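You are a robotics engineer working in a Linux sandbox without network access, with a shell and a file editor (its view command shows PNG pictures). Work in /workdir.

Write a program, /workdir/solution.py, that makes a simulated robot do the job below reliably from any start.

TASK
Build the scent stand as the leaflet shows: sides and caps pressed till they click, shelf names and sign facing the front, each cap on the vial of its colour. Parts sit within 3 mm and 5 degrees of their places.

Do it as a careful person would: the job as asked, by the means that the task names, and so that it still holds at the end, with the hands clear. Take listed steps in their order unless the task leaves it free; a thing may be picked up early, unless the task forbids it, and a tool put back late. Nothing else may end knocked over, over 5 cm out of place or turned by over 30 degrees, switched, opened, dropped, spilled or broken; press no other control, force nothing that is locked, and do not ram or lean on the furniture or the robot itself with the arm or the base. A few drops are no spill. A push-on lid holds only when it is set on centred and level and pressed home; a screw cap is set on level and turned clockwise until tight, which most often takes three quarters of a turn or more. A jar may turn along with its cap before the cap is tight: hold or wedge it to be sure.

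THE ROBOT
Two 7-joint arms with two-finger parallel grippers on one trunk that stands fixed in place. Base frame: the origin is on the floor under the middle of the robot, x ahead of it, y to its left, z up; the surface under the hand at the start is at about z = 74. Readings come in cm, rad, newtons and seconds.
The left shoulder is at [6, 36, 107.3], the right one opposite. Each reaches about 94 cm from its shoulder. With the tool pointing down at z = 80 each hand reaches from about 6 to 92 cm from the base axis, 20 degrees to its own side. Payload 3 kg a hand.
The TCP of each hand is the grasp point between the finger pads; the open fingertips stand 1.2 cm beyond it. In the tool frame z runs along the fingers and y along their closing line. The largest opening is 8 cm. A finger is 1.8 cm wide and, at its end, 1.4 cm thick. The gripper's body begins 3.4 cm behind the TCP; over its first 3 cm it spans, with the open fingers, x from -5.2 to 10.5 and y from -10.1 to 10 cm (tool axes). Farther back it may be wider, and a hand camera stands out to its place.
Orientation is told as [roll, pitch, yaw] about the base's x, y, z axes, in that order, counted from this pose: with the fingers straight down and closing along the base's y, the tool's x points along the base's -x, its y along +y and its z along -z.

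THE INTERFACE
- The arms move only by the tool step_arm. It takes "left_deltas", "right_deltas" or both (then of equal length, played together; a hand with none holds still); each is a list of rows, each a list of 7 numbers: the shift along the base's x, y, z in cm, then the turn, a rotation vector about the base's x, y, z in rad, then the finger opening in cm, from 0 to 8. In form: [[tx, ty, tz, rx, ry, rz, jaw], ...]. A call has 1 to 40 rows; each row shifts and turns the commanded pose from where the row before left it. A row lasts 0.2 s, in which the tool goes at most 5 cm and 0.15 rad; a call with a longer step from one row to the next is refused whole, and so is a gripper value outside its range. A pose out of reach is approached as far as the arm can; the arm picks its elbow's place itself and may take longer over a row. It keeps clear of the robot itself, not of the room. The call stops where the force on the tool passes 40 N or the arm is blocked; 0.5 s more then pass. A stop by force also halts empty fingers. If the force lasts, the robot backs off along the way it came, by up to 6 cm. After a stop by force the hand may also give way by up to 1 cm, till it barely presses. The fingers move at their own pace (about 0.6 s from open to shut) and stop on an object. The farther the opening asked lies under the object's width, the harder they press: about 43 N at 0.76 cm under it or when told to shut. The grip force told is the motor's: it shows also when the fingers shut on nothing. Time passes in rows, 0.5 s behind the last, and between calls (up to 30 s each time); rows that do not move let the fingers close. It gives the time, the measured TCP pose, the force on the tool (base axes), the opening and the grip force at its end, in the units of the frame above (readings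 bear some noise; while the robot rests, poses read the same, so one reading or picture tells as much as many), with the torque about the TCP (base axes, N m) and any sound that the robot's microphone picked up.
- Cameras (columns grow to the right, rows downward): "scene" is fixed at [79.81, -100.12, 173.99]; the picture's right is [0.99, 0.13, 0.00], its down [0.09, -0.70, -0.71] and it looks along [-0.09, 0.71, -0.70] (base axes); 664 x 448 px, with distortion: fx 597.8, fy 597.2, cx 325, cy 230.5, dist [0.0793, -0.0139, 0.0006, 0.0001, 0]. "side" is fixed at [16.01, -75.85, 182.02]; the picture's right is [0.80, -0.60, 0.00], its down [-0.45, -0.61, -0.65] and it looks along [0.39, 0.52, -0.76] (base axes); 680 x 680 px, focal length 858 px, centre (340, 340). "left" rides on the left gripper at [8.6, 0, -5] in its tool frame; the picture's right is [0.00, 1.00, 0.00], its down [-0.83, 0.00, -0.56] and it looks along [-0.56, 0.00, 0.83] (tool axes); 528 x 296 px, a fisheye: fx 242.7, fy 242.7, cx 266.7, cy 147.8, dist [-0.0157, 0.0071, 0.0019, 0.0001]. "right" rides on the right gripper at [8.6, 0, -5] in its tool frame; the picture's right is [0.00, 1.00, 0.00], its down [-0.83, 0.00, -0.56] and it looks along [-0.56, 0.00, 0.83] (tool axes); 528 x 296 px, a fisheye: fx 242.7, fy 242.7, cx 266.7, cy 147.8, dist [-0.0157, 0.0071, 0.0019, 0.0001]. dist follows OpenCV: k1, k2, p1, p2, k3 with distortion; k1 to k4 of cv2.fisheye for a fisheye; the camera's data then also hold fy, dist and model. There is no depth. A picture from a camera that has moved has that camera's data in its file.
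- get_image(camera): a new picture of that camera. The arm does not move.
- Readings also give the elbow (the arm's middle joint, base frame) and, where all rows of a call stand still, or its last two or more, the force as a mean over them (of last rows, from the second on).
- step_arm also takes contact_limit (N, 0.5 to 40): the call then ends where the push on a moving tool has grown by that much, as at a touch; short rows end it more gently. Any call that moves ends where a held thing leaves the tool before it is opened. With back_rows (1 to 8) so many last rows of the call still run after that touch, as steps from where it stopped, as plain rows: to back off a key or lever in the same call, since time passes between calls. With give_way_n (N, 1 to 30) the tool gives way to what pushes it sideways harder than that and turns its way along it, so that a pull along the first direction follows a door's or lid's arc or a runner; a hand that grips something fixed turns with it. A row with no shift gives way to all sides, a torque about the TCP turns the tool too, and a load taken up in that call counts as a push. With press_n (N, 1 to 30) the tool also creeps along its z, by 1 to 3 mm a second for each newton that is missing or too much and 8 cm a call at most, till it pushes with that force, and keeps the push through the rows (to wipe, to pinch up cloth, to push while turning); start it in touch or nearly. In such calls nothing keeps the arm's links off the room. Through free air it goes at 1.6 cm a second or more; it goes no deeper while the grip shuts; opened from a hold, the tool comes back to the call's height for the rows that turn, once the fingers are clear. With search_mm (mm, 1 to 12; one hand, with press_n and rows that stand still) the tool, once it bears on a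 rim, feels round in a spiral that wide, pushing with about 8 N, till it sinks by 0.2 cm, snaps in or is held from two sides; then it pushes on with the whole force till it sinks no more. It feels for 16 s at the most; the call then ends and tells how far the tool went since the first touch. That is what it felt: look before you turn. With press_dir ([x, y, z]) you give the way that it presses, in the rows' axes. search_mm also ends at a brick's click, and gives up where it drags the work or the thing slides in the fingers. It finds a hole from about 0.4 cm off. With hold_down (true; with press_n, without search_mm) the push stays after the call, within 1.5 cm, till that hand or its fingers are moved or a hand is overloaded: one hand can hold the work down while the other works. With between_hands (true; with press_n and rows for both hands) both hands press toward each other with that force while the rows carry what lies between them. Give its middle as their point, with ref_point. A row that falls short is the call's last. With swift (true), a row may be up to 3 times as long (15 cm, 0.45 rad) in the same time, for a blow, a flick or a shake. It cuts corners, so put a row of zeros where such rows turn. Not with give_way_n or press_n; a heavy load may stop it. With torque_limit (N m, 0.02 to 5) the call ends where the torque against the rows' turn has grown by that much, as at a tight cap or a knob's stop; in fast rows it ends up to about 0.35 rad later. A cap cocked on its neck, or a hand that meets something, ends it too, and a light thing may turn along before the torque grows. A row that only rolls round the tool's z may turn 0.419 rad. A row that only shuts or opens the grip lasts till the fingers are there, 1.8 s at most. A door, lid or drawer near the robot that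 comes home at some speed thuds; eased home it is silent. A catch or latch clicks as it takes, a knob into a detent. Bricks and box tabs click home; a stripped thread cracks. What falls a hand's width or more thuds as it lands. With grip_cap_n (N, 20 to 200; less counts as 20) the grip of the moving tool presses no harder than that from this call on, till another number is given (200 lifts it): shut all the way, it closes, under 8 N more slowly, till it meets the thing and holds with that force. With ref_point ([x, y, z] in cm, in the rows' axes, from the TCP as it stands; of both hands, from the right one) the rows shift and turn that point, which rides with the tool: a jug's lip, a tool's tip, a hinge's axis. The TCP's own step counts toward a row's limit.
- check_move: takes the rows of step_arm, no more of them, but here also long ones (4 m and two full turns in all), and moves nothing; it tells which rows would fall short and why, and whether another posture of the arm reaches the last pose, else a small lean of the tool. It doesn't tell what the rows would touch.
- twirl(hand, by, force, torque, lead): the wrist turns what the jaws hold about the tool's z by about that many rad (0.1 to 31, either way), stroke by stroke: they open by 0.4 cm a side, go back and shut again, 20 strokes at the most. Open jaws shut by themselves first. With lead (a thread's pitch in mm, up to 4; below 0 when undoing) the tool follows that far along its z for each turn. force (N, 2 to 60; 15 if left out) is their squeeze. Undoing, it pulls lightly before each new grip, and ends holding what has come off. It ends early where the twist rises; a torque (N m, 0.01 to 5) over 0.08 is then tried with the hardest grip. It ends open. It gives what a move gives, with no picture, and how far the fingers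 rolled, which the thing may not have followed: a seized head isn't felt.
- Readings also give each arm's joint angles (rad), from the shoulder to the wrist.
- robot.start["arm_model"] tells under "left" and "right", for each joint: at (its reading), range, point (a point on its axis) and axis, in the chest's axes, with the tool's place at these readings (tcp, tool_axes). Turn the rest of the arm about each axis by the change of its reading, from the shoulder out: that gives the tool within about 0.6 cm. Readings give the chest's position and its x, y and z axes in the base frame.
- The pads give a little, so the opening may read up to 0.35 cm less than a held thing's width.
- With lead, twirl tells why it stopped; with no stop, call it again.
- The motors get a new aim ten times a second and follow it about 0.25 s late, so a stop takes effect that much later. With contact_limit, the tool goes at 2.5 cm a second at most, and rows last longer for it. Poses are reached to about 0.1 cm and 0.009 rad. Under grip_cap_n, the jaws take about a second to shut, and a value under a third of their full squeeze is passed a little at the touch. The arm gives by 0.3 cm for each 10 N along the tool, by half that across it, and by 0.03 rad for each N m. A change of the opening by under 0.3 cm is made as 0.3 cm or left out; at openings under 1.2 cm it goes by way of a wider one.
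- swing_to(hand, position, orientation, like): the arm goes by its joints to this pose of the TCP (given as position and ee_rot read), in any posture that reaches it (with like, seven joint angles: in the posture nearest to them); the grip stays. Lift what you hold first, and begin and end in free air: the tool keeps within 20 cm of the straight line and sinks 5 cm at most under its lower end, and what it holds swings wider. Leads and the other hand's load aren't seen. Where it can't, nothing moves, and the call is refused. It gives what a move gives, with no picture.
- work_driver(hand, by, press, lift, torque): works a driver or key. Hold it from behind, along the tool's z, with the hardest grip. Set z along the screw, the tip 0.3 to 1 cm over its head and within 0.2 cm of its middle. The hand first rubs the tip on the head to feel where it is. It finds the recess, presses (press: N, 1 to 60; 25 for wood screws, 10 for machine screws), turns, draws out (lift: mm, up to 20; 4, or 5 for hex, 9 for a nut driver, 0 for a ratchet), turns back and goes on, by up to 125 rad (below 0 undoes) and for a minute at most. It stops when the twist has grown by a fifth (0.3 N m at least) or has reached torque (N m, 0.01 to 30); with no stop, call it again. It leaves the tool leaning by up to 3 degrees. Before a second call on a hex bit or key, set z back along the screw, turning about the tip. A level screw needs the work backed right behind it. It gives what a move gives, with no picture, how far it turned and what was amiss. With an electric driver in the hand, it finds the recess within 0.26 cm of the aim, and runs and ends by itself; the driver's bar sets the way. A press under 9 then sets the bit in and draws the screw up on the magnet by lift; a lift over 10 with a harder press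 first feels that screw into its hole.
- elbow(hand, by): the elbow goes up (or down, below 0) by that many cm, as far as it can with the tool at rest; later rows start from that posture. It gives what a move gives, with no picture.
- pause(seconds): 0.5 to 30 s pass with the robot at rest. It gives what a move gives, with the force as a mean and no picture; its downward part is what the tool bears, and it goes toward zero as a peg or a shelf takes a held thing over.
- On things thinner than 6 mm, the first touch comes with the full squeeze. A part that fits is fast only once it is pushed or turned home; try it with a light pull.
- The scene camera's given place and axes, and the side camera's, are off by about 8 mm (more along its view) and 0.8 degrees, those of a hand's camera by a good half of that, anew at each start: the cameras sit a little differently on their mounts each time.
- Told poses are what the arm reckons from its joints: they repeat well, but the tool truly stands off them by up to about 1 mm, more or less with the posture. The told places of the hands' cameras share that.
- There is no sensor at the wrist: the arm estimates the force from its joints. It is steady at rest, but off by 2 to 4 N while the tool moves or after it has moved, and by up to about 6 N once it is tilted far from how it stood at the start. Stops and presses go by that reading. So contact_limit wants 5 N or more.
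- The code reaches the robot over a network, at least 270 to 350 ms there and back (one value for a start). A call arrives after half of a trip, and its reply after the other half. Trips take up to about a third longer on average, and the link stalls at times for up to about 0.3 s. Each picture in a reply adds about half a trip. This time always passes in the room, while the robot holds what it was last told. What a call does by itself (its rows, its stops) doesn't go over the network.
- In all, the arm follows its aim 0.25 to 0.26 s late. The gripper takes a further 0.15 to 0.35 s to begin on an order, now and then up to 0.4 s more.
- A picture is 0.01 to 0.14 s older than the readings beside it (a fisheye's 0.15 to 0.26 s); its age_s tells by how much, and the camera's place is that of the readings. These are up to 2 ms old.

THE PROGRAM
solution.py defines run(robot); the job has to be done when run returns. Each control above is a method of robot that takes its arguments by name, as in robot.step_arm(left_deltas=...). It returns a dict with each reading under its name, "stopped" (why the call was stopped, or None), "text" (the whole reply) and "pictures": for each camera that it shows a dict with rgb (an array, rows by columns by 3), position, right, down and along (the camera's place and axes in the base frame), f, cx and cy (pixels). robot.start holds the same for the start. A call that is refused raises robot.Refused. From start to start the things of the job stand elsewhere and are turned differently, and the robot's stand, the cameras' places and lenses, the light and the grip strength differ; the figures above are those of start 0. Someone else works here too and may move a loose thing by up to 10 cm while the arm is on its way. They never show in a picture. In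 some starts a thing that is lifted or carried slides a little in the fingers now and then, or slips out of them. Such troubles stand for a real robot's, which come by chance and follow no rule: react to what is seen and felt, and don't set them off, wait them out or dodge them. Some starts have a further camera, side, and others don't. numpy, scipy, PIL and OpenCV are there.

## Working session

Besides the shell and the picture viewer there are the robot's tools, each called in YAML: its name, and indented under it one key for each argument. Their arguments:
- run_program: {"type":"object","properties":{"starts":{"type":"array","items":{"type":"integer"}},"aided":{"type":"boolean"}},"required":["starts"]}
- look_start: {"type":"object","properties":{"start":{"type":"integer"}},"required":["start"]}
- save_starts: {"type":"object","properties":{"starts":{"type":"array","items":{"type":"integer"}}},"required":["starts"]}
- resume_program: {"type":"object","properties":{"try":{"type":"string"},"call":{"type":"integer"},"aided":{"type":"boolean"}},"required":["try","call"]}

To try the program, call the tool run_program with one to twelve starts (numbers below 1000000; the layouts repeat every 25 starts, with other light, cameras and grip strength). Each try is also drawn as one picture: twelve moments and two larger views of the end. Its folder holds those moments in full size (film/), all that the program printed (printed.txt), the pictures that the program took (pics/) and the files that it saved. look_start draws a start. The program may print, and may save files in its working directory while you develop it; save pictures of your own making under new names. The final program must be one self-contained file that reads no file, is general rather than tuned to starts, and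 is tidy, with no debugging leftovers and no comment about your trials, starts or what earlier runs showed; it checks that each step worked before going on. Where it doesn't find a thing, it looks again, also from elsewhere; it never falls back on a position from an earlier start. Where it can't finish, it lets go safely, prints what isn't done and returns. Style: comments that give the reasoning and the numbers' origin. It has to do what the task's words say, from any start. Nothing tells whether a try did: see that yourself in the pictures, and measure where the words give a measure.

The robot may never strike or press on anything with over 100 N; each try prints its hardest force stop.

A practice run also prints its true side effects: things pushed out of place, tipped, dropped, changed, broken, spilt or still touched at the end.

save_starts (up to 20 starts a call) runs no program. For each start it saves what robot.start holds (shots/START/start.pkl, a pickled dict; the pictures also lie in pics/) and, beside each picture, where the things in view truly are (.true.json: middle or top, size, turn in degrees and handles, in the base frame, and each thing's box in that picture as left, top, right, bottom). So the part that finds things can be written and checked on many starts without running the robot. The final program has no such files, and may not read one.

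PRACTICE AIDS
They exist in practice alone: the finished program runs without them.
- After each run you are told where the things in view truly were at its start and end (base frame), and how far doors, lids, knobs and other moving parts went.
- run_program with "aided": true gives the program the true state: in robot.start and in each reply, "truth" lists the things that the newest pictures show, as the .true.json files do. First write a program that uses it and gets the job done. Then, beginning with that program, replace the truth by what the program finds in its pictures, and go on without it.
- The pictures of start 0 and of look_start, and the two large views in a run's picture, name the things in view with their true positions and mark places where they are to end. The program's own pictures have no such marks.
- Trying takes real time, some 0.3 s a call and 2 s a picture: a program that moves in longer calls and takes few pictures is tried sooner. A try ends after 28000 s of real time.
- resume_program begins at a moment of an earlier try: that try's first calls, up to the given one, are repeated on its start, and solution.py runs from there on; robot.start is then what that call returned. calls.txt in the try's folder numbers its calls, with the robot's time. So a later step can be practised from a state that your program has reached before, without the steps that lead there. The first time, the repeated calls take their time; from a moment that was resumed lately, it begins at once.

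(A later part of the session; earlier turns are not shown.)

run_program:
  starts: [1,2,3,4,5,7,8,9,10,11,12,13]
  aided: true

```text
start 1: the program ran to its end; ended at 592 s after 237 calls; force stops 0; side effects: none; picture: runs/017_start1/film.png
truly, at the start (base frame, cm): stand board middle [70.0, -8.7, 74.9], turned -88.0 degrees; brown shelf middle [69.0, 18.7, 74.9], turned 4.0 degrees; orange vial middle [87.6, -35.9, 76.9], turned -21.0 degrees; blue vial middle [74.1, -27.8, 76.9], turned 8.0 degrees; pink shelf middle [87.3, -8.7, 74.9], turned -89.0 degrees; red vial middle [72.8, -41.1, 76.9], turned -14.0 degrees; purple vial middle [84.7, -45.0, 76.9], turned 16.0 degrees; cream shelf middle [78.9, 8.5, 74.9], turned -9.0 degrees; yellow vial middle [79.6, -38.8, 76.9], turned -11.0 degrees; green vial middle [85.7, -29.8, 76.9], turned 120.0 degrees; name board middle [72.0, -23.0, 76.1], turned -180.0 degrees; stepped side middle [78.4, 32.8, 82.5], turned -81.0 degrees; stepped side middle [79.4, 26.9, 82.5], turned -81.0 degrees; orange cap middle [51.8, -30.8, 74.9], turned -102.0 degrees; blue cap middle [56.3, -40.8, 74.9], turned -44.0 degrees; red cap middle [75.0, -33.2, 74.9], turned -61.0 degrees
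truly, at the end (base frame, cm): stand board middle [70.0, -8.7, 74.9], turned -87.0 degrees; brown shelf middle [63.9, -9.1, 78.5], turned -88.0 degrees; orange vial middle [63.8, -5.1, 81.3], turned -19.0 degrees; blue vial middle [64.1, -13.0, 81.3], turned -80.0 degrees; pink shelf middle [69.0, -8.8, 81.5], turned -87.0 degrees; red vial middle [76.7, -45.9, 75.5], turned 38.0 degrees; purple vial middle [84.7, -45.0, 76.9], turned 16.0 degrees; cream shelf middle [74.3, -8.6, 84.5], turned -87.0 degrees; yellow vial middle [79.6, -38.8, 76.9], turned -11.0 degrees; green vial middle [85.7, -29.8, 76.9], turned 120.0 degrees; name board middle [77.8, -8.4, 91.4], turned -87.0 degrees; stepped side middle [70.4, -17.2, 82.7], turned -87.0 degrees; stepped side middle [69.6, -0.2, 82.7], turned -88.0 degrees; orange cap middle [51.8, -30.8, 74.9], turned -102.0 degrees; blue cap middle [56.3, -40.8, 74.9], turned -44.0 degrees; red cap middle [75.0, -33.2, 74.9], turned -61.0 degrees
<run_path>.Trouble: the red vial is not to be found

start 2: the program ran to its end; ended at 522 s after 192 calls; force stops 0; side effects: none; picture: runs/017_start2/film.png
truly, at the start (base frame, cm): stand board middle [67.2, -3.0, 74.9], turned 161.0 degrees; brown shelf middle [71.6, 21.8, 74.9], turned -7.0 degrees; orange vial middle [86.9, -23.4, 76.9], turned -15.0 degrees; blue vial middle [72.1, -22.9, 76.9], turned 1.0 degrees; pink shelf middle [86.5, -5.2, 74.9], turned -90.0 degrees; red vial middle [80.8, -29.9, 76.9], turned 17.0 degrees; purple vial middle [91.9, -34.4, 76.9], turned 2.0 degrees; cream shelf middle [72.0, 13.3, 74.9], turned 0.0 degrees; yellow vial middle [74.5, -32.6, 76.9], turned -12.0 degrees; green vial middle [81.8, -24.7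, 76.9], turned 3.0 degrees; name board middle [73.2, -18.8, 76.1], turned 180.0 degrees; stepped side middle [62.5, 36.8, 82.5], turned -104.0 degrees; stepped side middle [61.1, 30.9, 82.5], turned -104.0 degrees; orange cap middle [52.7, -32.0, 74.9], turned -154.0 degrees; blue cap middle [72.4, -41.7, 74.9], turned 102.0 degrees; red cap middle [66.8, -25.7, 74.9], turned -79.0 degrees
truly, at the end (base frame, cm): stand board middle [67.2, -2.9, 74.9], turned 161.0 degrees; brown shelf middle [69.2, 2.8, 78.5], turned 161.0 degrees; orange vial middle [86.9, -23.4, 76.9], turned -15.0 degrees; blue vial middle [72.1, -22.9, 76.9], turned 1.0 degrees; pink shelf middle [67.5, -2.1, 81.5], turned 161.0 degrees; red vial middle [80.8, -29.9, 76.9], turned 17.0 degrees; purple vial middle [91.9, -34.4, 76.9], turned 2.0 degrees; cream shelf middle [66.0, -7.0, 84.5], turned 162.0 degrees; yellow vial middle [74.5, -32.6, 76.9], turned -12.0 degrees; green vial middle [81.8, -24.7, 76.9], turned 3.0 degrees; name board middle [64.8, -10.3, 91.4], turned 162.0 degrees; stepped side middle [59.2, -0.2, 82.7], turned 162.0 degrees; stepped side middle [75.3, -5.6, 82.7], turned 161.0 degrees; orange cap middle [52.7, -32.0, 74.9], turned -154.0 degrees; blue cap middle [72.4, -41.7, 74.9], turned 102.0 degrees; red cap middle [66.8, -25.7, 74.9], turned -79.0 degrees
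<run_path>.Trouble: gave up

start 3: the program ran to its end; ended at 435 s after 151 calls; force stops 0; side effects: none; picture: runs/017_start3/film.png
truly, at the start (base frame, cm): stand board middle [71.0, -3.0, 74.9], turned -90.0 degrees; brown shelf middle [65.3, 21.0, 74.9], turned 5.0 degrees; orange vial middle [85.9, -27.3, 76.9], turned 62.0 degrees; blue vial middle [74.2, -23.7, 76.9], turned -35.0 degrees; pink shelf middle [85.0, -2.3, 74.9], turned -89.0 degrees; red vial middle [73.2, -37.0, 76.9], turned 157.0 degrees; purple vial middle [81.1, -40.4, 76.9], turned 18.0 degrees; cream shelf middle [74.9, 12.9, 74.9], turned 0.0 degrees; yellow vial middle [82.3, -32.5, 76.9], turned 5.0 degrees; green vial middle [73.5, -30.4, 76.9], turned -14.0 degrees; name board middle [75.4, -18.0, 76.1], turned 174.0 degrees; stepped side middle [73.7, 38.4, 82.5], turned -116.0 degrees; stepped side middle [71.1, 33.0, 82.5], turned -116.0 degrees; orange cap middle [53.3, -25.3, 74.9], turned -71.0 degrees; blue cap middle [62.3, -30.6, 74.9], turned -66.0 degrees; red cap middle [56.2, -14.2, 74.9], turned -109.0 degrees
truly, at the end (base frame, cm): stand board middle [71.0, -3.0, 74.9], turned -90.0 degrees; brown shelf middle [65.3, 21.0, 74.9], turned 5.0 degrees; orange vial middle [85.9, -27.3, 76.9], turned 62.0 degrees; blue vial middle [74.2, -23.7, 76.9], turned -35.0 degrees; pink shelf middle [47.6, -2.7, 74.9], turned 90.0 degrees; red vial middle [73.2, -37.0, 76.9], turned 157.0 degrees; purple vial middle [81.1, -40.4, 76.9], turned 18.0 degrees; cream shelf middle [75.4, 12.8, 74.9], turned 0.0 degrees; yellow vial middle [82.3, -32.5, 76.9], turned 5.0 degrees; green vial middle [73.5, -30.4, 76.9], turned -14.0 degrees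; name board middle [37.6, -2.5, 76.1], turned -90.0 degrees; stepped side middle [72.5, 13.7, 83.7], turned -100.0 degrees; stepped side middle [71.0, 5.5, 82.7], turned -90.0 degrees; orange cap middle [53.3, -25.3, 74.9], turned -71.0 degrees; blue cap middle [62.3, -30.6, 74.9], turned -66.0 degrees; red cap middle [56.2, -14.2, 74.9], turned -109.0 degrees
<run_path>.Trouble: gave up

start 4: the program ran to its end; ended at 778 s after 325 calls; force stops 0; side effects: none; picture: runs/017_start4/film.png
truly, at the start (base frame, cm): stand board middle [54.4, 7.3, 74.9], turned -92.0 degrees; brown shelf middle [67.7, 32.0, 74.9], turned 0.0 degrees; orange vial middle [77.1, -11.6, 76.9], turned 7.0 degrees; blue vial middle [64.3, -13.0, 76.9], turned 17.0 degrees; pink shelf middle [72.8, 3.0, 74.9], turned -83.0 degrees; red vial middle [75.6, -20.4, 76.9], turned 160.0 degrees; purple vial middle [83.8, -14.7, 76.9], turned -29.0 degrees; cream shelf middle [67.7, 24.6, 74.9], turned -2.0 degrees; yellow vial middle [63.1, -24.4, 76.9], turned -21.0 degrees; green vial middle [64.7, -18.6, 76.9], turned 25.0 degrees; name board middle [52.4, -8.0, 76.1], turned -179.0 degrees; stepped side middle [68.1, 46.1, 82.5], turned -98.0 degrees; stepped side middle [67.2, 40.2, 82.5], turned -98.0 degrees; orange cap middle [45.9, -14.9, 74.9], turned -84.0 degrees; blue cap middle [51.5, -19.8, 74.9], turned -103.0 degrees; red cap middle [58.7, -13.8, 74.9], turned -72.0 degrees
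truly, at the end (base frame, cm): stand board middle [54.4, 7.3, 74.9], turned -93.0 degrees; brown shelf middle [48.3, 7.6, 78.5], turned -93.0 degrees; orange vial middle [48.5, 11.6, 81.3], turned -25.0 degrees; blue vial middle [48.0, 3.6, 81.3], turned -76.0 degrees; pink shelf middle [53.5, 7.4, 81.5], turned -92.0 degrees; red vial middle [53.8, 11.4, 84.3], turned 142.0 degrees; purple vial middle [53.3, 3.5, 84.3], turned -62.0 degrees; cream shelf middle [58.7, 7.0, 84.5], turned -93.0 degrees; yellow vial middle [58.8, 11.0, 87.3], turned -157.0 degrees; green vial middle [58.5, 3.0, 87.3], turned -128.0 degrees; name board middle [62.1, 6.9, 91.4], turned -93.0 degrees; stepped side middle [54.0, -1.2, 82.7], turned -93.0 degrees; stepped side middle [54.8, 15.8, 82.7], turned -93.0 degrees; orange cap middle [48.5, 11.6, 83.8], turned -117.0 degrees; blue cap middle [48.0, 3.6, 83.8], turned -106.0 degrees; red cap middle [53.8, 11.4, 86.8], turned 164.0 degrees

start 5: the program ran to its end; ended at 846 s after 351 calls; force stops 0; side effects: none; picture: runs/017_start5/film.png
truly, at the start (base frame, cm): stand board middle [64.2, -6.6, 74.9], turned 177.0 degrees; brown shelf middle [74.2, 16.7, 74.9], turned -1.0 degrees; orange vial middle [85.7, -27.4, 76.9], turned 1.0 degrees; blue vial middle [73.4, -29.7, 76.9], turned 7.0 degrees; pink shelf middle [82.7, -9.4, 74.9], turned 106.0 degrees; red vial middle [68.7, -46.4, 76.9], turned 97.0 degrees; purple vial middle [75.8, -44.6, 76.9], turned -141.0 degrees; cream shelf middle [68.3, 7.6, 74.9], turned 0.0 degrees; yellow vial middle [78.5, -36.6, 76.9], turned 37.0 degrees; green vial middle [78.8, -31.0, 76.9], turned 11.0 degrees; name board middle [70.7, -24.7, 76.1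], turned -179.0 degrees; stepped side middle [72.2, 32.3, 82.5], turned -97.0 degrees; stepped side middle [71.5, 26.3, 82.5], turned -97.0 degrees; orange cap middle [50.1, -25.7, 74.9], turned -107.0 degrees; blue cap middle [55.5, -31.0, 74.9], turned -72.0 degrees; red cap middle [66.1, -29.2, 74.9], turned -97.0 degrees
truly, at the end (base frame, cm): stand board middle [64.3, -6.2, 74.9], turned 178.0 degrees; brown shelf middle [64.6, -0.1, 78.5], turned 178.0 degrees; orange vial middle [68.7, -0.3, 81.3], turned 163.0 degrees; blue vial middle [60.6, 0.0, 81.3], turned -55.0 degrees; pink shelf middle [64.3, -5.3, 81.5], turned 178.0 degrees; red vial middle [68.4, -5.5, 84.3], turned 95.0 degrees; purple vial middle [60.4, -5.2, 84.3], turned -143.0 degrees; cream shelf middle [64.1, -10.5, 84.5], turned 178.0 degrees; yellow vial middle [68.2, -10.7, 87.3], turned -146.0 degrees; green vial middle [60.1, -10.4, 87.3], turned -156.0 degrees; name board middle [64.0, -14.0, 91.4], turned 177.0 degrees; stepped side middle [55.8, -5.8, 82.7], turned 178.0 degrees; stepped side middle [72.8, -6.6, 82.7], turned 178.0 degrees; orange cap middle [68.7, -0.3, 83.8], turned -155.0 degrees; blue cap middle [60.6, 0.0, 83.8], turned 61.0 degrees; red cap middle [68.4, -5.5, 86.8], turned -100.0 degrees

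start 7: the program ran to its end; ended at 751 s after 318 calls; force stops 0; side effects: none; picture: runs/017_start7/film.png
truly, at the start (base frame, cm): stand board middle [61.2, -8.7, 74.9], turned -95.0 degrees; brown shelf middle [58.2, 16.7, 74.9], turned -9.0 degrees; orange vial middle [74.2, -33.9, 76.9], turned -18.0 degrees; blue vial middle [65.2, -28.1, 76.9], turned 5.0 degrees; pink shelf middle [76.5, -8.1, 74.9], turned -89.0 degrees; red vial middle [64.5, -43.2, 76.9], turned 0.0 degrees; purple vial middle [81.3, -33.0, 76.9], turned -16.0 degrees; cream shelf middle [63.6, 7.8, 74.9], turned 3.0 degrees; yellow vial middle [66.9, -36.2, 76.9], turned 9.0 degrees; green vial middle [71.0, -28.0, 76.9], turned 72.0 degrees; name board middle [62.0, -23.0, 76.1], turned -180.0 degrees; stepped side middle [71.5, 31.0, 82.5], turned -88.0 degrees; stepped side middle [71.6, 25.0, 82.5], turned -88.0 degrees; orange cap middle [40.7, -27.8, 74.9], turned -64.0 degrees; blue cap middle [56.6, -43.0, 74.9], turned -77.0 degrees; red cap middle [56.9, -27.2, 74.9], turned 11.0 degrees
truly, at the end (base frame, cm): stand board middle [62.2, -8.8, 74.9], turned -94.0 degrees; brown shelf middle [56.2, -8.4, 78.5], turned -94.0 degrees; orange vial middle [56.6, -4.4, 81.3], turned -36.0 degrees; blue vial middle [56.0, -12.4, 81.3], turned -74.0 degrees; pink shelf middle [61.4, -8.8, 81.5], turned -94.0 degrees; red vial middle [61.7, -4.7, 84.3], turned -153.0 degrees; purple vial middle [61.1, -12.8, 84.3], turned -95.0 degrees; cream shelf middle [66.6, -9.2, 84.5], turned -94.0 degrees; yellow vial middle [66.9, -5.2, 87.3], turned 155.0 degrees; green vial middle [66.3, -13.2, 87.3], turned -97.0 degrees; name board middle [70.0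, -9.4, 91.4], turned -94.0 degrees; stepped side middle [61.6, -17.3, 82.7], turned -94.0 degrees; stepped side middle [62.8, -0.3, 82.7], turned -94.0 degrees; orange cap middle [56.6, -4.4, 83.8], turned -83.0 degrees; blue cap middle [56.0, -12.4, 83.8], turned -36.0 degrees; red cap middle [61.7, -4.7, 86.8], turned -114.0 degrees

start 8: the program ran to its end; ended at 331 s after 121 calls; force stops 0; side effects: none; picture: runs/017_start8/film.png
truly, at the start (base frame, cm): stand board middle [69.3, -2.6, 74.9], turned -86.0 degrees; brown shelf middle [77.6, 20.0, 74.9], turned -2.0 degrees; orange vial middle [86.2, -25.9, 76.9], turned -148.0 degrees; blue vial middle [72.2, -24.6, 76.9], turned -1.0 degrees; pink shelf middle [85.2, -3.2, 74.9], turned -91.0 degrees; red vial middle [74.4, -41.1, 76.9], turned -35.0 degrees; purple vial middle [76.2, -35.4, 76.9], turned -20.0 degrees; cream shelf middle [72.0, 13.3, 74.9], turned 0.0 degrees; yellow vial middle [76.1, -30.3, 76.9], turned -3.0 degrees; green vial middle [80.0, -24.5, 76.9], turned -10.0 degrees; name board middle [73.7, -18.3, 76.1], turned 172.0 degrees; stepped side middle [63.6, 38.3, 82.5], turned -73.0 degrees; stepped side middle [65.4, 32.6, 82.5], turned -73.0 degrees; orange cap middle [58.2, -30.2, 74.9], turned -101.0 degrees; blue cap middle [51.9, -30.6, 74.9], turned 18.0 degrees; red cap middle [54.5, -21.1, 74.9], turned -106.0 degrees
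truly, at the end (base frame, cm): stand board middle [69.3, -2.6, 74.9], turned -86.0 degrees; brown shelf middle [77.6, 20.0, 74.9], turned -2.0 degrees; orange vial middle [86.2, -25.9, 76.9], turned -148.0 degrees; blue vial middle [72.2, -24.6, 76.9], turned -1.0 degrees; pink shelf middle [45.0, 2.5, 74.9], turned 90.0 degrees; red vial middle [74.4, -41.1, 76.9], turned -35.0 degrees; purple vial middle [76.2, -35.4, 76.9], turned -20.0 degrees; cream shelf middle [72.0, 13.3, 74.9], turned 0.0 degrees; yellow vial middle [76.1, -30.3, 76.9], turned -3.0 degrees; green vial middle [80.0, -24.5, 76.9], turned -10.0 degrees; name board middle [52.5, 2.4, 76.1], turned 90.0 degrees; stepped side middle [70.2, -11.0, 83.4], turned -86.0 degrees; stepped side middle [68.7, 5.9, 82.7], turned -86.0 degrees; orange cap middle [58.2, -30.2, 74.9], turned -101.0 degrees; blue cap middle [51.9, -30.6, 74.9], turned 18.0 degrees; red cap middle [54.5, -21.1, 74.9], turned -106.0 degrees
<run_path>.Trouble: the right side is not to be found

start 9: the program ran to its end; ended at 575 s after 231 calls; force stops 0; side effects: none; picture: runs/017_start9/film.png
truly, at the start (base frame, cm): stand board middle [61.8, -2.2, 74.9], turned -93.0 degrees; brown shelf middle [64.2, 22.6, 74.9], turned 11.0 degrees; orange vial middle [79.6, -31.0, 76.9], turned 16.0 degrees; blue vial middle [63.4, -23.4, 76.9], turned 2.0 degrees; pink shelf middle [77.5, -2.3, 74.9], turned -96.0 degrees; red vial middle [62.9, -36.5, 76.9], turned -7.0 degrees; purple vial middle [76.1, -24.6, 76.9], turned 154.0 degrees; cream shelf middle [58.8, 13.4, 74.9], turned -1.0 degrees; yellow vial middle [63.7, -30.9, 76.9], turned 10.0 degrees; green vial middle [69.5, -26.5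, 76.9], turned 61.0 degrees; name board middle [62.0, -18.0, 76.1], turned 180.0 degrees; stepped side middle [69.5, 38.4, 82.5], turned -88.0 degrees; stepped side middle [69.6, 32.4, 82.5], turned -88.0 degrees; orange cap middle [43.8, -29.1, 74.9], turned -174.0 degrees; blue cap middle [69.8, -39.2, 74.9], turned -124.0 degrees; red cap middle [47.3, -12.6, 74.9], turned -78.0 degrees
truly, at the end (base frame, cm): stand board middle [61.8, -2.2, 74.9], turned -93.0 degrees; brown shelf middle [55.7, -1.9, 78.6], turned -94.0 degrees; orange vial middle [56.0, 2.1, 81.3], turned 72.0 degrees; blue vial middle [55.4, -5.9, 81.3], turned -61.0 degrees; pink shelf middle [60.9, -2.1, 81.6], turned -94.0 degrees; red vial middle [61.1, 1.9, 84.3], turned -161.0 degrees; purple vial middle [72.7, -21.1, 75.5], turned -138.0 degrees; cream shelf middle [66.0, -2.5, 84.6], turned -93.0 degrees; yellow vial middle [63.7, -30.9, 76.9], turned 10.0 degrees; green vial middle [69.5, -26.5, 76.9], turned 61.0 degrees; name board middle [69.5, -2.6, 91.5], turned -93.0 degrees; stepped side middle [61.2, -10.7, 82.7], turned -93.0 degrees; stepped side middle [62.3, 6.3, 82.8], turned -93.0 degrees; orange cap middle [43.8, -29.1, 74.9], turned -174.0 degrees; blue cap middle [69.8, -39.2, 74.9], turned -124.0 degrees; red cap middle [47.3, -12.6, 74.9], turned -78.0 degrees
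<run_path>.Trouble: the purple vial is not to be found

start 10: the program ran to its end; ended at 253 s after 115 calls; force stops 0; side effects: none; picture: runs/017_start10/film.png
truly, at the start (base frame, cm): stand board middle [67.0, -8.3, 74.9], turned -94.0 degrees; brown shelf middle [67.0, 16.0, 74.9], turned 2.0 degrees; orange vial middle [80.1, -36.1, 76.9], turned 15.0 degrees; blue vial middle [74.8, -28.7, 76.9], turned 16.0 degrees; pink shelf middle [84.2, -7.6, 74.9], turned -87.0 degrees; red vial middle [72.3, -40.3, 76.9], turned 13.0 degrees; purple vial middle [72.5, -47.7, 76.9], turned 103.0 degrees; cream shelf middle [71.9, 9.1, 74.9], turned 0.0 degrees; yellow vial middle [73.7, -35.1, 76.9], turned 6.0 degrees; green vial middle [85.8, -31.8, 76.9], turned -6.0 degrees; name board middle [77.2, -24.0, 76.1], turned -179.0 degrees; stepped side middle [71.6, 31.5, 82.5], turned -127.0 degrees; stepped side middle [68.0, 26.7, 82.5], turned -127.0 degrees; orange cap middle [51.3, -31.5, 74.9], turned -77.0 degrees; blue cap middle [65.8, -43.7, 74.9], turned -103.0 degrees; red cap middle [56.4, -23.3, 74.9], turned -93.0 degrees
truly, at the end (base frame, cm): stand board middle [67.0, -8.3, 74.9], turned -94.0 degrees; brown shelf middle [67.0, 16.0, 74.9], turned 2.0 degrees; orange vial middle [80.1, -36.1, 76.9], turned 15.0 degrees; blue vial middle [74.8, -28.7, 76.9], turned 16.0 degrees; pink shelf middle [42.5, -2.5, 74.9], turned 88.0 degrees; red vial middle [72.3, -40.3, 76.9], turned 13.0 degrees; purple vial middle [72.5, -47.7, 76.9], turned 103.0 degrees; cream shelf middle [71.9, 9.1, 74.9], turned 0.0 degrees; yellow vial middle [73.7, -35.1, 76.9], turned 6.0 degrees; green vial middle [85.8, -31.8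, 76.9], turned -6.0 degrees; name board middle [77.2, -24.0, 76.1], turned -179.0 degrees; stepped side middle [71.6, 31.4, 82.5], turned -127.0 degrees; stepped side middle [67.7, 0.2, 82.7], turned -95.0 degrees; orange cap middle [51.3, -31.5, 74.9], turned -77.0 degrees; blue cap middle [65.8, -43.7, 74.9], turned -103.0 degrees; red cap middle [56.4, -23.3, 74.9], turned -93.0 degrees
<run_path>.Trouble: gave up

start 11: the program ran to its end; ended at 770 s after 326 calls; force stops 0; side effects: none; picture: runs/017_start11/film.png
truly, at the start (base frame, cm): stand board middle [62.2, 2.3, 74.9], turned -90.0 degrees; brown shelf middle [61.5, 26.0, 74.9], turned 0.0 degrees; orange vial middle [67.1, -13.3, 76.9], turned -38.0 degrees; blue vial middle [64.6, -20.1, 76.9], turned 57.0 degrees; pink shelf middle [76.3, 2.0, 74.9], turned -90.0 degrees; red vial middle [73.4, -26.4, 76.9], turned -19.0 degrees; purple vial middle [70.7, -34.1, 76.9], turned -11.0 degrees; cream shelf middle [60.0, 18.4, 74.9], turned 5.0 degrees; yellow vial middle [64.0, -28.3, 76.9], turned -16.0 degrees; green vial middle [75.0, -20.5, 76.9], turned 1.0 degrees; name board middle [51.7, -14.2, 76.1], turned -176.0 degrees; stepped side middle [56.1, 40.7, 82.5], turned -59.0 degrees; stepped side middle [59.2, 35.6, 82.5], turned -59.0 degrees; orange cap middle [42.3, -23.9, 74.9], turned -160.0 degrees; blue cap middle [62.4, -33.3, 74.9], turned -98.0 degrees; red cap middle [47.2, -7.5, 74.9], turned 52.0 degrees
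truly, at the end (base frame, cm): stand board middle [62.2, 2.3, 74.9], turned -90.0 degrees; brown shelf middle [56.2, 2.3, 78.5], turned -90.0 degrees; orange vial middle [56.3, 6.3, 81.3], turned -144.0 degrees; blue vial middle [56.2, -1.6, 81.3], turned 12.0 degrees; pink shelf middle [61.4, 2.4, 81.5], turned -90.0 degrees; red vial middle [61.5, 6.4, 84.3], turned -49.0 degrees; purple vial middle [61.4, -1.6, 84.3], turned -11.0 degrees; cream shelf middle [66.6, 2.4, 84.5], turned -90.0 degrees; yellow vial middle [66.7, 6.4, 87.3], turned 118.0 degrees; green vial middle [66.7, -1.6, 87.3], turned -74.0 degrees; name board middle [70.1, 2.3, 91.4], turned -90.0 degrees; stepped side middle [62.2, -6.2, 82.7], turned -90.0 degrees; stepped side middle [62.3, 10.8, 82.7], turned -90.0 degrees; orange cap middle [56.3, 6.3, 83.8], turned -176.0 degrees; blue cap middle [56.2, -1.6, 83.8], turned 127.0 degrees; red cap middle [61.5, 6.4, 86.8], turned 8.0 degrees

start 12: the program ran to its end; ended at 355 s after 162 calls; force stops 1, the hardest at 55 N; side effects: none; picture: runs/017_start12/film.png
truly, at the start (base frame, cm): stand board middle [53.4, -7.6, 74.9], turned 12.0 degrees; brown shelf middle [66.1, 15.5, 74.9], turned -5.0 degrees; orange vial middle [83.1, -33.5, 76.9], turned 1.0 degrees; blue vial middle [69.8, -29.2, 76.9], turned 9.0 degrees; pink shelf middle [76.7, -9.1, 74.9], turned -96.0 degrees; red vial middle [69.5, -42.0, 76.9], turned -22.0 degrees; purple vial middle [77.2, -43.1, 76.9], turned -17.0 degrees; cream shelf middle [70.7, 8.1, 74.9], turned 0.0 degrees; yellow vial middle [77.4, -36.2, 76.9], turned 9.0 degrees; green vial middle [76.4, -30.0, 76.9], turned -12.0 degrees; name board middle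 [67.0, -23.0, 76.1], turned 180.0 degrees; stepped side middle [75.3, 31.1, 82.5], turned -121.0 degrees; stepped side middle [72.3, 26.0, 82.5], turned -121.0 degrees; orange cap middle [49.1, -26.0, 74.9], turned -91.0 degrees; blue cap middle [62.7, -42.7, 74.9], turned -106.0 degrees; red cap middle [63.7, -28.4, 74.9], turned -84.0 degrees
truly, at the end (base frame, cm): stand board middle [53.4, -7.6, 74.9], turned 12.0 degrees; brown shelf middle [66.3, 16.4, 74.9], turned -5.0 degrees; orange vial middle [83.1, -33.5, 76.9], turned 1.0 degrees; blue vial middle [69.8, -29.2, 76.9], turned 9.0 degrees; pink shelf middle [76.7, -9.1, 74.9], turned -96.0 degrees; red vial middle [69.5, -42.0, 76.9], turned -22.0 degrees; purple vial middle [77.2, -43.1, 76.9], turned -17.0 degrees; cream shelf middle [70.7, 8.2, 74.9], turned 3.0 degrees; yellow vial middle [77.4, -36.2, 76.9], turned 9.0 degrees; green vial middle [76.4, -30.0, 76.9], turned -12.0 degrees; name board middle [67.0, -23.0, 76.1], turned 180.0 degrees; stepped side middle [68.8, 22.0, 76.3], turned -95.0 degrees; stepped side middle [57.8, 10.1, 81.9], turned -70.0 degrees; orange cap middle [49.1, -26.0, 74.9], turned -91.0 degrees; blue cap middle [62.7, -42.7, 74.9], turned -106.0 degrees; red cap middle [63.7, -28.4, 74.9], turned -84.0 degrees
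er the stop) (hand on the other arm); the commanded pose is now the measured one

start 13: the program ran to its end; ended at 336 s after 152 calls; force stops 0; side effects: none; picture: runs/017_start13/film.png
truly, at the start (base frame, cm): stand board middle [68.7, 1.0, 74.9], turned -89.0 degrees; brown shelf middle [62.6, 26.9, 74.9], turned -4.0 degrees; orange vial middle [85.6, -23.4, 76.9], turned -5.0 degrees; blue vial middle [79.6, -24.0, 76.9], turned 107.0 degrees; pink shelf middle [86.0, 1.2, 74.9], turned -100.0 degrees; red vial middle [75.8, -33.9, 76.9], turned -6.0 degrees; purple vial middle [67.9, -38.1, 76.9], turned 86.0 degrees; cream shelf middle [75.0, 17.3, 74.9], turned 3.0 degrees; yellow vial middle [73.2, -26.9, 76.9], turned -4.0 degrees; green vial middle [73.9, -21.9, 76.9], turned -12.0 degrees; name board middle [73.4, -13.5, 76.1], turned 180.0 degrees; stepped side middle [59.0, 41.2, 82.5], turned -84.0 degrees; stepped side middle [59.7, 35.2, 82.5], turned -84.0 degrees; orange cap middle [52.0, -10.6, 74.9], turned -174.0 degrees; blue cap middle [62.0, -24.8, 74.9], turned -116.0 degrees; red cap middle [67.6, -20.3, 74.9], turned -76.0 degrees
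truly, at the end (base frame, cm): stand board middle [68.7, 1.0, 74.9], turned -89.0 degrees; brown shelf middle [62.6, 26.9, 74.9], turned -4.0 degrees; orange vial middle [85.6, -23.4, 76.9], turned -5.0 degrees; blue vial middle [79.6, -24.0, 76.9], turned 107.0 degrees; pink shelf middle [47.4, 9.8, 74.9], turned -135.0 degrees; red vial middle [75.8, -33.9, 76.9], turned -6.0 degrees; purple vial middle [67.9, -38.1, 76.9], turned 86.0 degrees; cream shelf middle [75.0, 17.3, 74.9], turned 3.0 degrees; yellow vial middle [73.2, -26.9, 76.9], turned -4.0 degrees; green vial middle [73.9, -21.9, 76.9], turned -12.0 degrees; name board middle [73.4, -13.5, 76.1], turned 180.0 degrees; stepped side middle [59.0, 41.2, 82.5], turned -84.0 degrees; stepped side middle [59.7, 35.2, 82.5], turned -84.0 degrees; orange cap middle [52.0, -10.6, 74.9], turned -174.0 degrees; blue cap middle [62.0, -24.8, 74.9], turned -116.0 degrees; red cap middle [67.6, -20.3, 74.9], turned -76.0 degrees
<run_path>.Trouble: gave up
```

```bash
cd /workdir && ls && wc -l src/*.py && cat src/10_geometry.py src/20_parts.py src/25_gripper.py
```

```text
__pycache__
build.sh
exp
lg.sh
mont.py
pics
resume.txt
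runs
shots
solution.py
src
start0
truth.py
up.py
v
   88 src/10_geometry.py
  268 src/20_parts.py
   37 src/25_gripper.py
  270 src/30_sight.py
  163 src/35_finder.py
  191 src/50_arm.py
  201 src/60_planner.py
  164 src/70_scene.py
  165 src/80_job.py
 1547 total
import copy
import itertools
from collections import namedtuple
from functools import cached_property

import cv2
import numpy as np
from scipy import ndimage
from scipy.spatial import cKDTree
from scipy.spatial.transform import Rotation

# ---------------------------------------------------------------------------
# Poses: 4 x 4 matrices, lengths in cm
# ---------------------------------------------------------------------------

UP = np.array([0.0, 0.0, 1.0])
TABLE = 74.0  # height of the table top, as the robot's description gives it
FINGERS_DOWN = np.diag([-1.0, 1.0, -1.0])  # tool axes at roll = pitch = yaw = 0


def pose(place=(0, 0, 0), axes=np.eye(3)):
    matrix = np.eye(4)
    matrix[:3, :3], matrix[:3, 3] = axes, place
    return matrix


def inverse(matrix):
    return pose(-matrix[:3, 3] @ matrix[:3, :3], matrix[:3, :3].T)


def apply(matrix, points):
    return np.asarray(points) @ matrix[:3, :3].T + matrix[:3, 3]


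def shifted(matrix, by):
    return pose(matrix[:3, 3] + by, matrix[:3, :3])


def turn(vector):
    """Rotation matrix of a rotation vector (rad)."""
    return cv2.Rodrigues(np.asarray(vector, float))[0]


def turn_between(start, end):
    """Rotation vector, in the base's axes, that takes one pose's axes to another's."""
    return Rotation.from_matrix(end[:3, :3] @ start[:3, :3].T).as_rotvec()


def about(axis, degrees):
    return turn(np.eye(3)['xyz'.index(axis)] * np.radians(degrees))


def heading_of(vector):
    return np.degrees(np.arctan2(vector[1], vector[0]))


def angle_between(first, second):
    return np.degrees(np.arccos(np.clip(unit(first) @ unit(second), -1, 1)))


def unit(vectors):
    return vectors / (np.linalg.norm(vectors, axis=-1, keepdims=True) + 1e-12)


def tool_axes(heading, lean=0.0):
    """Tool axes whose camera looks toward `heading`, the fingers leaning that way by `lean`.

    The fingers always close level.  A positive lean lowers the hand camera, a negative one raises it.
    """
    return about('z', heading) @ about('y', -lean) @ FINGERS_DOWN


def spaced(low, high, step):
    """Evenly spaced numbers from low to high, ends included, at most `step` apart."""
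    return np.linspace(low, high, max(2, int(np.ceil((high - low) / step - 1e-9)) + 1))


def lattice(low, high, step):
    """Evenly spaced points that fill a box; it may be flat."""
    return np.array(list(itertools.product(*(spaced(a, b, step) if b > a else [a] for a, b in zip(low, high)))))


def box_distance(points, low, high):
    """Signed distance of points from a box that lies along the axes."""
    excess = np.maximum(np.asarray(low) - points, points - np.asarray(high))
    return np.linalg.norm(np.maximum(excess, 0), axis=-1) + np.minimum(excess.max(axis=-1), 0)


# ---------------------------------------------------------------------------
# The kit: shapes of its parts and what the leaflet asks for
# ---------------------------------------------------------------------------

# What tells a part's front from its back: on the face with this normal, the points `ink` differ from
# the points `blank`, in the direction `colour` of (log red/green, log blue/green, log brightness).
Mark = namedtuple('Mark', 'normal ink blank colour')
BRIGHTER = np.array([0.0, 0.0, 1.0])


class Shape:
    """A part in its own frame: solids (to hide and to hit things), visible edges and coloured skin."""

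    EDGE_STEP = 0.4  # spacing of edge samples: about 3 px from the usual viewing distance
    SKIN_STEP = 0.6  # spacing of skin samples: finer than the thinnest piece of the gripper

    def __init__(self, kind, tone):
        self.kind, self.tone = kind, tone
        self.mark = None  # only where the outline does not show the front
        self.boxes, self.rods, self.hulls, self.edges, self.faces = [], [], [], [], []

    def line(self, start, end):
        start, end = np.array(start, float), np.array(end, float)
        length = np.linalg.norm(end - start)
        inset = min(0.3, 0.3 * length)  # corners are rounded and blurred
        along = spaced(inset, length - inset, self.EDGE_STEP)[:, None]
        self.edges.append((start + along * unit(end - start), unit(end - start) + 0 * along))

    def loop(self, corners):
        for start, end in zip(corners, corners[1:] + corners[:1]):
            self.line(start, end)

    def rectangle(self, x, half_x, half_y, z):
        self.loop([(x + i * half_x, j * half_y, z) for i, j in ((-1, -1), (1, -1), (1, 1), (-1, 1))])

    def ring(self, x, y, radius, z):
        angle = np.linspace(0, 2 * np.pi, max(12, int(20 * radius)), endpoint=False)
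        cos, sin = np.cos(angle), np.sin(angle)
        self.edges.append((np.c_[x + radius * cos, y + radius * sin, z + 0 * cos], np.c_[-sin, cos, 0 * cos]))

    def block(self, half_x, half_y, height, top_tone=None):
        """A box that stands on z = 0, with all its edges."""
        self.box((-half_x, -half_y, 0), (half_x, half_y, height), top_tone)
        self.rectangle(0, half_x, half_y, 0)
        self.rectangle(0, half_x, half_y, height)
        for x, y in itertools.product((-half_x, half_x), (-half_y, half_y)):
            self.line((x, y, 0), (x, y, height))

    def box(self, low, high, top_tone=None):
        self.boxes.append((np.array(low, float), np.array(high, float)))
        self.hulls.append(np.array(list(itertools.product(*np.linspace(low, high, 3).T))))
        for axis, (sign, level) in itertools.product(range(3), ((-1, low), (1, high))):
            points = lattice(*(np.where(np.arange(3) == axis, level, end) for end in (low, high)), self.SKIN_STEP)
            self.faces.append((points, sign * np.eye(3)[axis] + 0 * points, top_tone if (axis, sign) == (2, 1) else None))

    def rod(self, x, y, radius, bottom, top, tone=None, top_tone=None):
        """A cylinder along z; its outline depends on the view, so it has no fixed edges."""
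        self.rods.append((x, y, radius, bottom, top))
        angle = np.linspace(0, 2 * np.pi, max(6, int(12 * radius)), endpoint=False)
        outward = np.c_[np.cos(angle), np.sin(angle), 0 * angle]
        self.hulls.append(np.vstack([(x, y, z) + radius * outward for z in (bottom, top)]))
        for z in spaced(bottom, top, self.SKIN_STEP):
            self.faces.append(((x, y, z) + radius * outward, outward, tone))
        disc = np.vstack([np.zeros((1, 3))] + [r * outward for r in spaced(0, radius, self.SKIN_STEP)[1:-1]])
        self.faces.append(((x, y, top) + disc, UP + 0 * disc, top_tone))
        self.faces.append(((x, y, bottom) + disc, 0 * disc - UP, top_tone))

    def finish(self):
        self.edge_points = np.vstack([points for points, _ in self.edges])
        self.edge_tangents = np.vstack([tangents for _, tangents in self.edges])
        self.edge_numbers = np.concatenate([[k] * len(points) for k, (points, _) in enumerate(self.edges)])
        skin = np.vstack([points for points, _, _ in self.faces])
        normals = np.vstack([normals for _, normals, _ in self.faces])
        tones = np.concatenate([[tone or self.tone] * len(points) for points, _, tone in self.faces])
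        outside = self.distance(skin + 0.05 * normals) > 0
        self.skin, self.normals, self.tones = skin[outside], normals[outside], tones[outside]
        self.low, self.high = self.skin.min(axis=0), self.skin.max(axis=0)
        self.middle = (self.low + self.high) / 2
        self.radius = np.linalg.norm(self.high - self.middle)
        return self

    def distance(self, points):
        """Signed distance of points from the solid."""
        distances = [box_distance(points, low, high) for low, high in self.boxes]
        for x, y, radius, bottom, top in self.rods:
            radial = np.stack([np.hypot(points[..., 0] - x, points[..., 1] - y), points[..., 2]], axis=-1)
            distances.append(box_distance(radial, (-radius, bottom), (radius, top)))
        return np.min(distances, axis=0)

    def outline(self, eye):
        """Edge samples seen from `eye` (in this frame): points, tangents and the number of each edge."""
        points, tangents, numbers = [self.edge_points], [self.edge_tangents], [self.edge_numbers]
        for k, (x, y, radius, bottom, top) in enumerate(self.rods):
            toward = np.arctan2(eye[1] - y, eye[0] - x)
            spread = np.arccos(min(1.0, radius / (np.hypot(eye[0] - x, eye[1] - y) + 1e-9)))
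            heights = spaced(bottom + 0.25, top - 0.25, self.EDGE_STEP)[:, None]
            for j, angle in enumerate((toward - spread, toward + spread)):
                points.append((x + radius * np.cos(angle), y + radius * np.sin(angle), 0) + heights * UP)
                tangents.append(UP + 0 * heights)
                numbers.append(np.full(len(heights), len(self.edges) + 2 * k + j))
        return np.vstack(points), np.vstack(tangents), np.concatenate(numbers)

    def hides(self, eye, points, shrink=0.03):
        """Which of the sight lines from `eye` to the points pass through the solid."""
        rays = points - eye + 1e-9
        hidden = np.zeros(len(points), bool)
        for low, high in self.boxes:
            first, second = (low + shrink - eye) / rays, (high - shrink - eye) / rays
            enter, leave = np.minimum(first, second).max(axis=1), np.maximum(first, second).min(axis=1)
            hidden |= np.maximum(enter, 0) < np.minimum(leave, 1)
        for x, y, radius, bottom, top in self.rods:
            offset = eye[:2] - (x, y)
            square = (rays[:, :2] ** 2).sum(axis=1)
            nearest = -(rays[:, :2] @ offset) / square
            half = np.sqrt(np.maximum(nearest ** 2 - (offset @ offset - (radius - shrink) ** 2) / square, 0))
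            first, second = (bottom + shrink - eye[2]) / rays[:, 2], (top - shrink - eye[2]) / rays[:, 2]
            enter = np.maximum(nearest - half, np.minimum(first, second))
            leave = np.minimum(nearest + half, np.maximum(first, second))
            hidden |= np.maximum(enter, 0) < np.minimum(leave, 1)
        return hidden


# Sizes of the kit in cm, measured on its parts.  Every part's frame has x to the right and y to the
# back, as seen from the stand's front, and its origin in the middle of the face that it stands on.
FRONT = np.array([0.0, -1.0, 0.0])
PLANK = 1.8            # thickness of the board and the shelves
SIDE_X = 8.5           # the slots, and so the sides and all pegs, stand this far from the middle
TENON = 1.0            # a side's tenon reaches this far into its slot
STEP_FRONTS = (-8.7, -3.5, 1.7, 6.9)  # three steps and the post
STEP_TOPS = (1.85, 4.85, 7.85, 13.6)
PEG_YS = (-6.1, -0.9, 4.3, 7.8)
PEG = 1.2              # height of a peg
POCKET_X, POCKET_RADIUS, POCKET_DEPTH = 4.0, 1.6, 1.0
VIAL_HEIGHT = 5.9
CAP_HEIGHT = 1.8
CAP_OVERLAP = 1.35     # a cap that is home reaches this far down the neck
RACK_HEIGHT, RACK_SLOT_X = 1.6, 3.0

# The leaflet, from the lowest shelf in front to the highest: the shelf, its left vial, its right vial.
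LEAFLET = (('brown', 'orange', 'blue'), ('pink', 'red', 'purple'), ('cream', 'yellow', 'green'))


def board_shape():
    shape = Shape('board', 'brown')
    shape.block(10.95, 9.45, PLANK)  # 22 x 19 less the bevel
    for x in (-SIDE_X, SIDE_X):
        shape.rectangle(x, 0.7, 4.12, PLANK)
    shape.loop([(-2.15, -5.95, PLANK), (2.15, -5.95, PLANK), (0, -8.4, PLANK)])  # the arrow at the front
    arrow = lattice((-0.7, -7.2, PLANK), (0.7, -6.4, PLANK), 0.2)
    shape.mark = Mark(UP, arrow, np.vstack([arrow + (x, 0, 0) for x in (-4, 4)]), BRIGHTER)
    return shape.finish()


def add_side(shape, x=0.0, z=0.0):
    """A stepped side with its shoulder at height z."""
    profile = [(STEP_FRONTS[0], z)]
    for front, back, height, peg_y in zip(STEP_FRONTS, STEP_FRONTS[1:] + (8.7,), STEP_TOPS, PEG_YS):
        top = z + height
        shape.box((x - 0.6, front, z), (x + 0.6, back, top))
        shape.rod(x, peg_y, 0.37, top, top + PEG)
        shape.ring(x, peg_y, 0.37, top + PEG)
        profile += [(front, top), (back, top)]
    profile.append((8.7, z))
    shape.box((x - 0.6, -4, z - TENON), (x + 0.6, 4, z))
    for face in (x - 0.6, x + 0.6):
        shape.loop([(face, *corner) for corner in profile + [(4, z), (4, z - TENON), (-4, z - TENON), (-4, z)]])
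    for corner in profile:
        shape.line((x - 0.6, *corner), (x + 0.6, *corner))


def side_shape():
    shape = Shape('side', 'beech')
    add_side(shape)
    return shape.finish()


def rack_shape(loaded=False):
    shape = Shape('rack', 'beech')
    shape.block(5.45, 6.0, RACK_HEIGHT)
    for x in (-RACK_SLOT_X, RACK_SLOT_X) if loaded else ():
        add_side(shape, x, RACK_HEIGHT)
    return shape.finish()


def shelf_shape(colour, left_scent, right_scent):
    shape = Shape('shelf', colour)
    shape.block(10.97, 2.39, PLANK)
    swatch = lattice((-8.8, -2.4, 0.7), (-7.6, -2.4, 1.1), 0.2)  # each name has its vial's colour beside it
    shape.mark = Mark(FRONT, swatch, swatch * (-1, 1, 1), unit(hue_of(left_scent) - hue_of(right_scent)))
    for sign in (-1, 1):
        shape.ring(sign * SIDE_X, 0, 0.43, PLANK)
        shape.ring(sign * SIDE_X, 0, 0.43, 0)
        shape.ring(sign * POCKET_X, 0, POCKET_RADIUS, PLANK)
    return shape.finish()


def sign_shape():
    shape = Shape('sign', 'black')
    shape.block(10.96, 0.89, 4.2, 'sheen')
    title, beside = lattice((-3.6, -0.9, 2.5), (3.6, -0.9, 3.2), 0.2), lattice((5, -0.9, 2.5), (9, -0.9, 3.2), 0.2)
    shape.mark = Mark(FRONT, title, np.vstack([beside, beside * (-1, 1, 1)]), BRIGHTER)
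    return shape.finish()


def vial_shape(colour):
    shape = Shape('vial', colour)
    shape.rod(0, 0, 1.5, 0, 4.5, colour, 'glass')
    shape.rod(0, 0, 0.9, 4.5, VIAL_HEIGHT - 0.03, 'glass', 'cream')
    for z in (0.08, 0.48, 4.36):  # the bevelled foot, and the label's edges
        shape.ring(0, 0, 1.5, z)
    shape.ring(0, 0, 0.73, VIAL_HEIGHT)  # the white stopper
    return shape.finish()


def cap_shape(colour):
    shape = Shape('cap', colour)
    shape.rod(0, 0, 1.33, 0, CAP_HEIGHT - 0.08)  # the top's rim is bevelled
    shape.ring(0, 0, 1.3, CAP_HEIGHT - 0.06)
    shape.ring(0, 0, 1.33, 0.05)
    return shape.finish()


class Thing:
    """A part of the kit, with all that is known about where it is and where it belongs.

    It belongs at `seat`, in the frame of the first of its `bearers`, and slides into that by `depth`.
    """

    def __init__(self, name, shape, bearers=(), seat=(0, 0, 0), depth=0.0):
        self.name, self.shape, self.kind = name, shape, shape.kind
        self.bearers, self.seat, self.depth = list(bearers), pose(seat), depth
        self.round = not shape.boxes
        self.clicks = self.kind in ('side', 'cap')
        self.pose = None
        self.mounted = False

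    @property
    def middle(self):
        return apply(self.pose, self.shape.middle)

    @property
    def home(self):
        bearer = self.bearers[0]
        return (bearer.pose if bearer.mounted else bearer.home) @ self.seat

    def at(self, other_pose):
        """A stand-in for this thing at another pose, to plan with."""
        twin = copy.copy(self)
        twin.pose = other_pose
        return twin


def make_kit():
    """The board, and the other parts in the order of the leaflet's steps."""
    board = Thing('board', board_shape())
    board.mounted = True
    sides = [Thing(f'{hand} side', side_shape(), [board], (x, 0, PLANK), TENON)
             for hand, x in (('left', -SIDE_X), ('right', SIDE_X))]
    shelves, vials, caps = [], [], []
    for (colour, *scents), y, z in zip(LEAFLET, PEG_YS, STEP_TOPS):
        shelves.append(Thing(f'{colour} shelf', shelf_shape(colour, *scents), [board] + sides, (0, y, PLANK + z), PEG))
        for scent, x in zip(scents, (-POCKET_X, POCKET_X)):
            vials.append(Thing(f'{scent} vial', vial_shape(scent), shelves[-1:], (x, 0, PLANK - POCKET_DEPTH), POCKET_DEPTH))
            caps.append(Thing(f'{scent} cap', cap_shape(scent), vials[-1:], (0, 0, VIAL_HEIGHT - CAP_OVERLAP), CAP_OVERLAP))
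    sign = Thing('sign', sign_shape(), [board] + sides, (0, PEG_YS[-1], PLANK + STEP_TOPS[-1]), PEG)
    return board, sides + shelves + [sign] + vials + caps


# ---------------------------------------------------------------------------
# The gripper's shape, in the tool frame (from the robot's description and its own pictures)
# ---------------------------------------------------------------------------

FINGERTIP = 1.2  # beyond the TCP


def finger_boxes(opening):
    """One finger, on the +y side: the slim end, then the shank that thickens outward."""
    inner = opening / 2
    return [((-0.9, inner, -0.6), (0.9, inner + 1.4, FINGERTIP)),
            ((-1.0, inner, -1.5), (1.0, inner + 2.0, -0.6)),
            ((-1.1, inner, -3.4), (1.1, inner + 2.6, -1.5))]


BODY_BOXES = (((-2.2, -10.3, -6.0), (2.2, 10.3, -3.4)),    # the body widens toward the wrist
              ((-3.2, -10.3, -11.0), (3.2, 10.3, -6.0)),
              ((-5.4, -2.0, -8.6), (0, 2.0, -4.6)),        # the box on its back
              ((7.4, -1.5, -8.5), (11.4, 1.5, -4.9)),      # the camera
              ((0, -1.5, -10.5), (10.5, 1.5, -7.0)),       # the camera's stalk
              ((-4.6, -4.6, -24.0), (4.6, 4.6, -11.0)))    # flange and last link


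def surface(boxes, step):
    """Points on the faces of boxes."""
    grids = [lattice(low, high, step) for low, high in boxes]
    return np.vstack([grid[box_distance(grid, *box) > -1e-6] for grid, box in zip(grids, boxes)])


def finger_points(opening):
    points = surface(finger_boxes(opening), 0.7)
    return np.vstack([points, points * (1, -1, 1)])


BODY_POINTS = np.vstack([surface(BODY_BOXES[:-1], 1.1), surface(BODY_BOXES[-1:], 2.5)])
```

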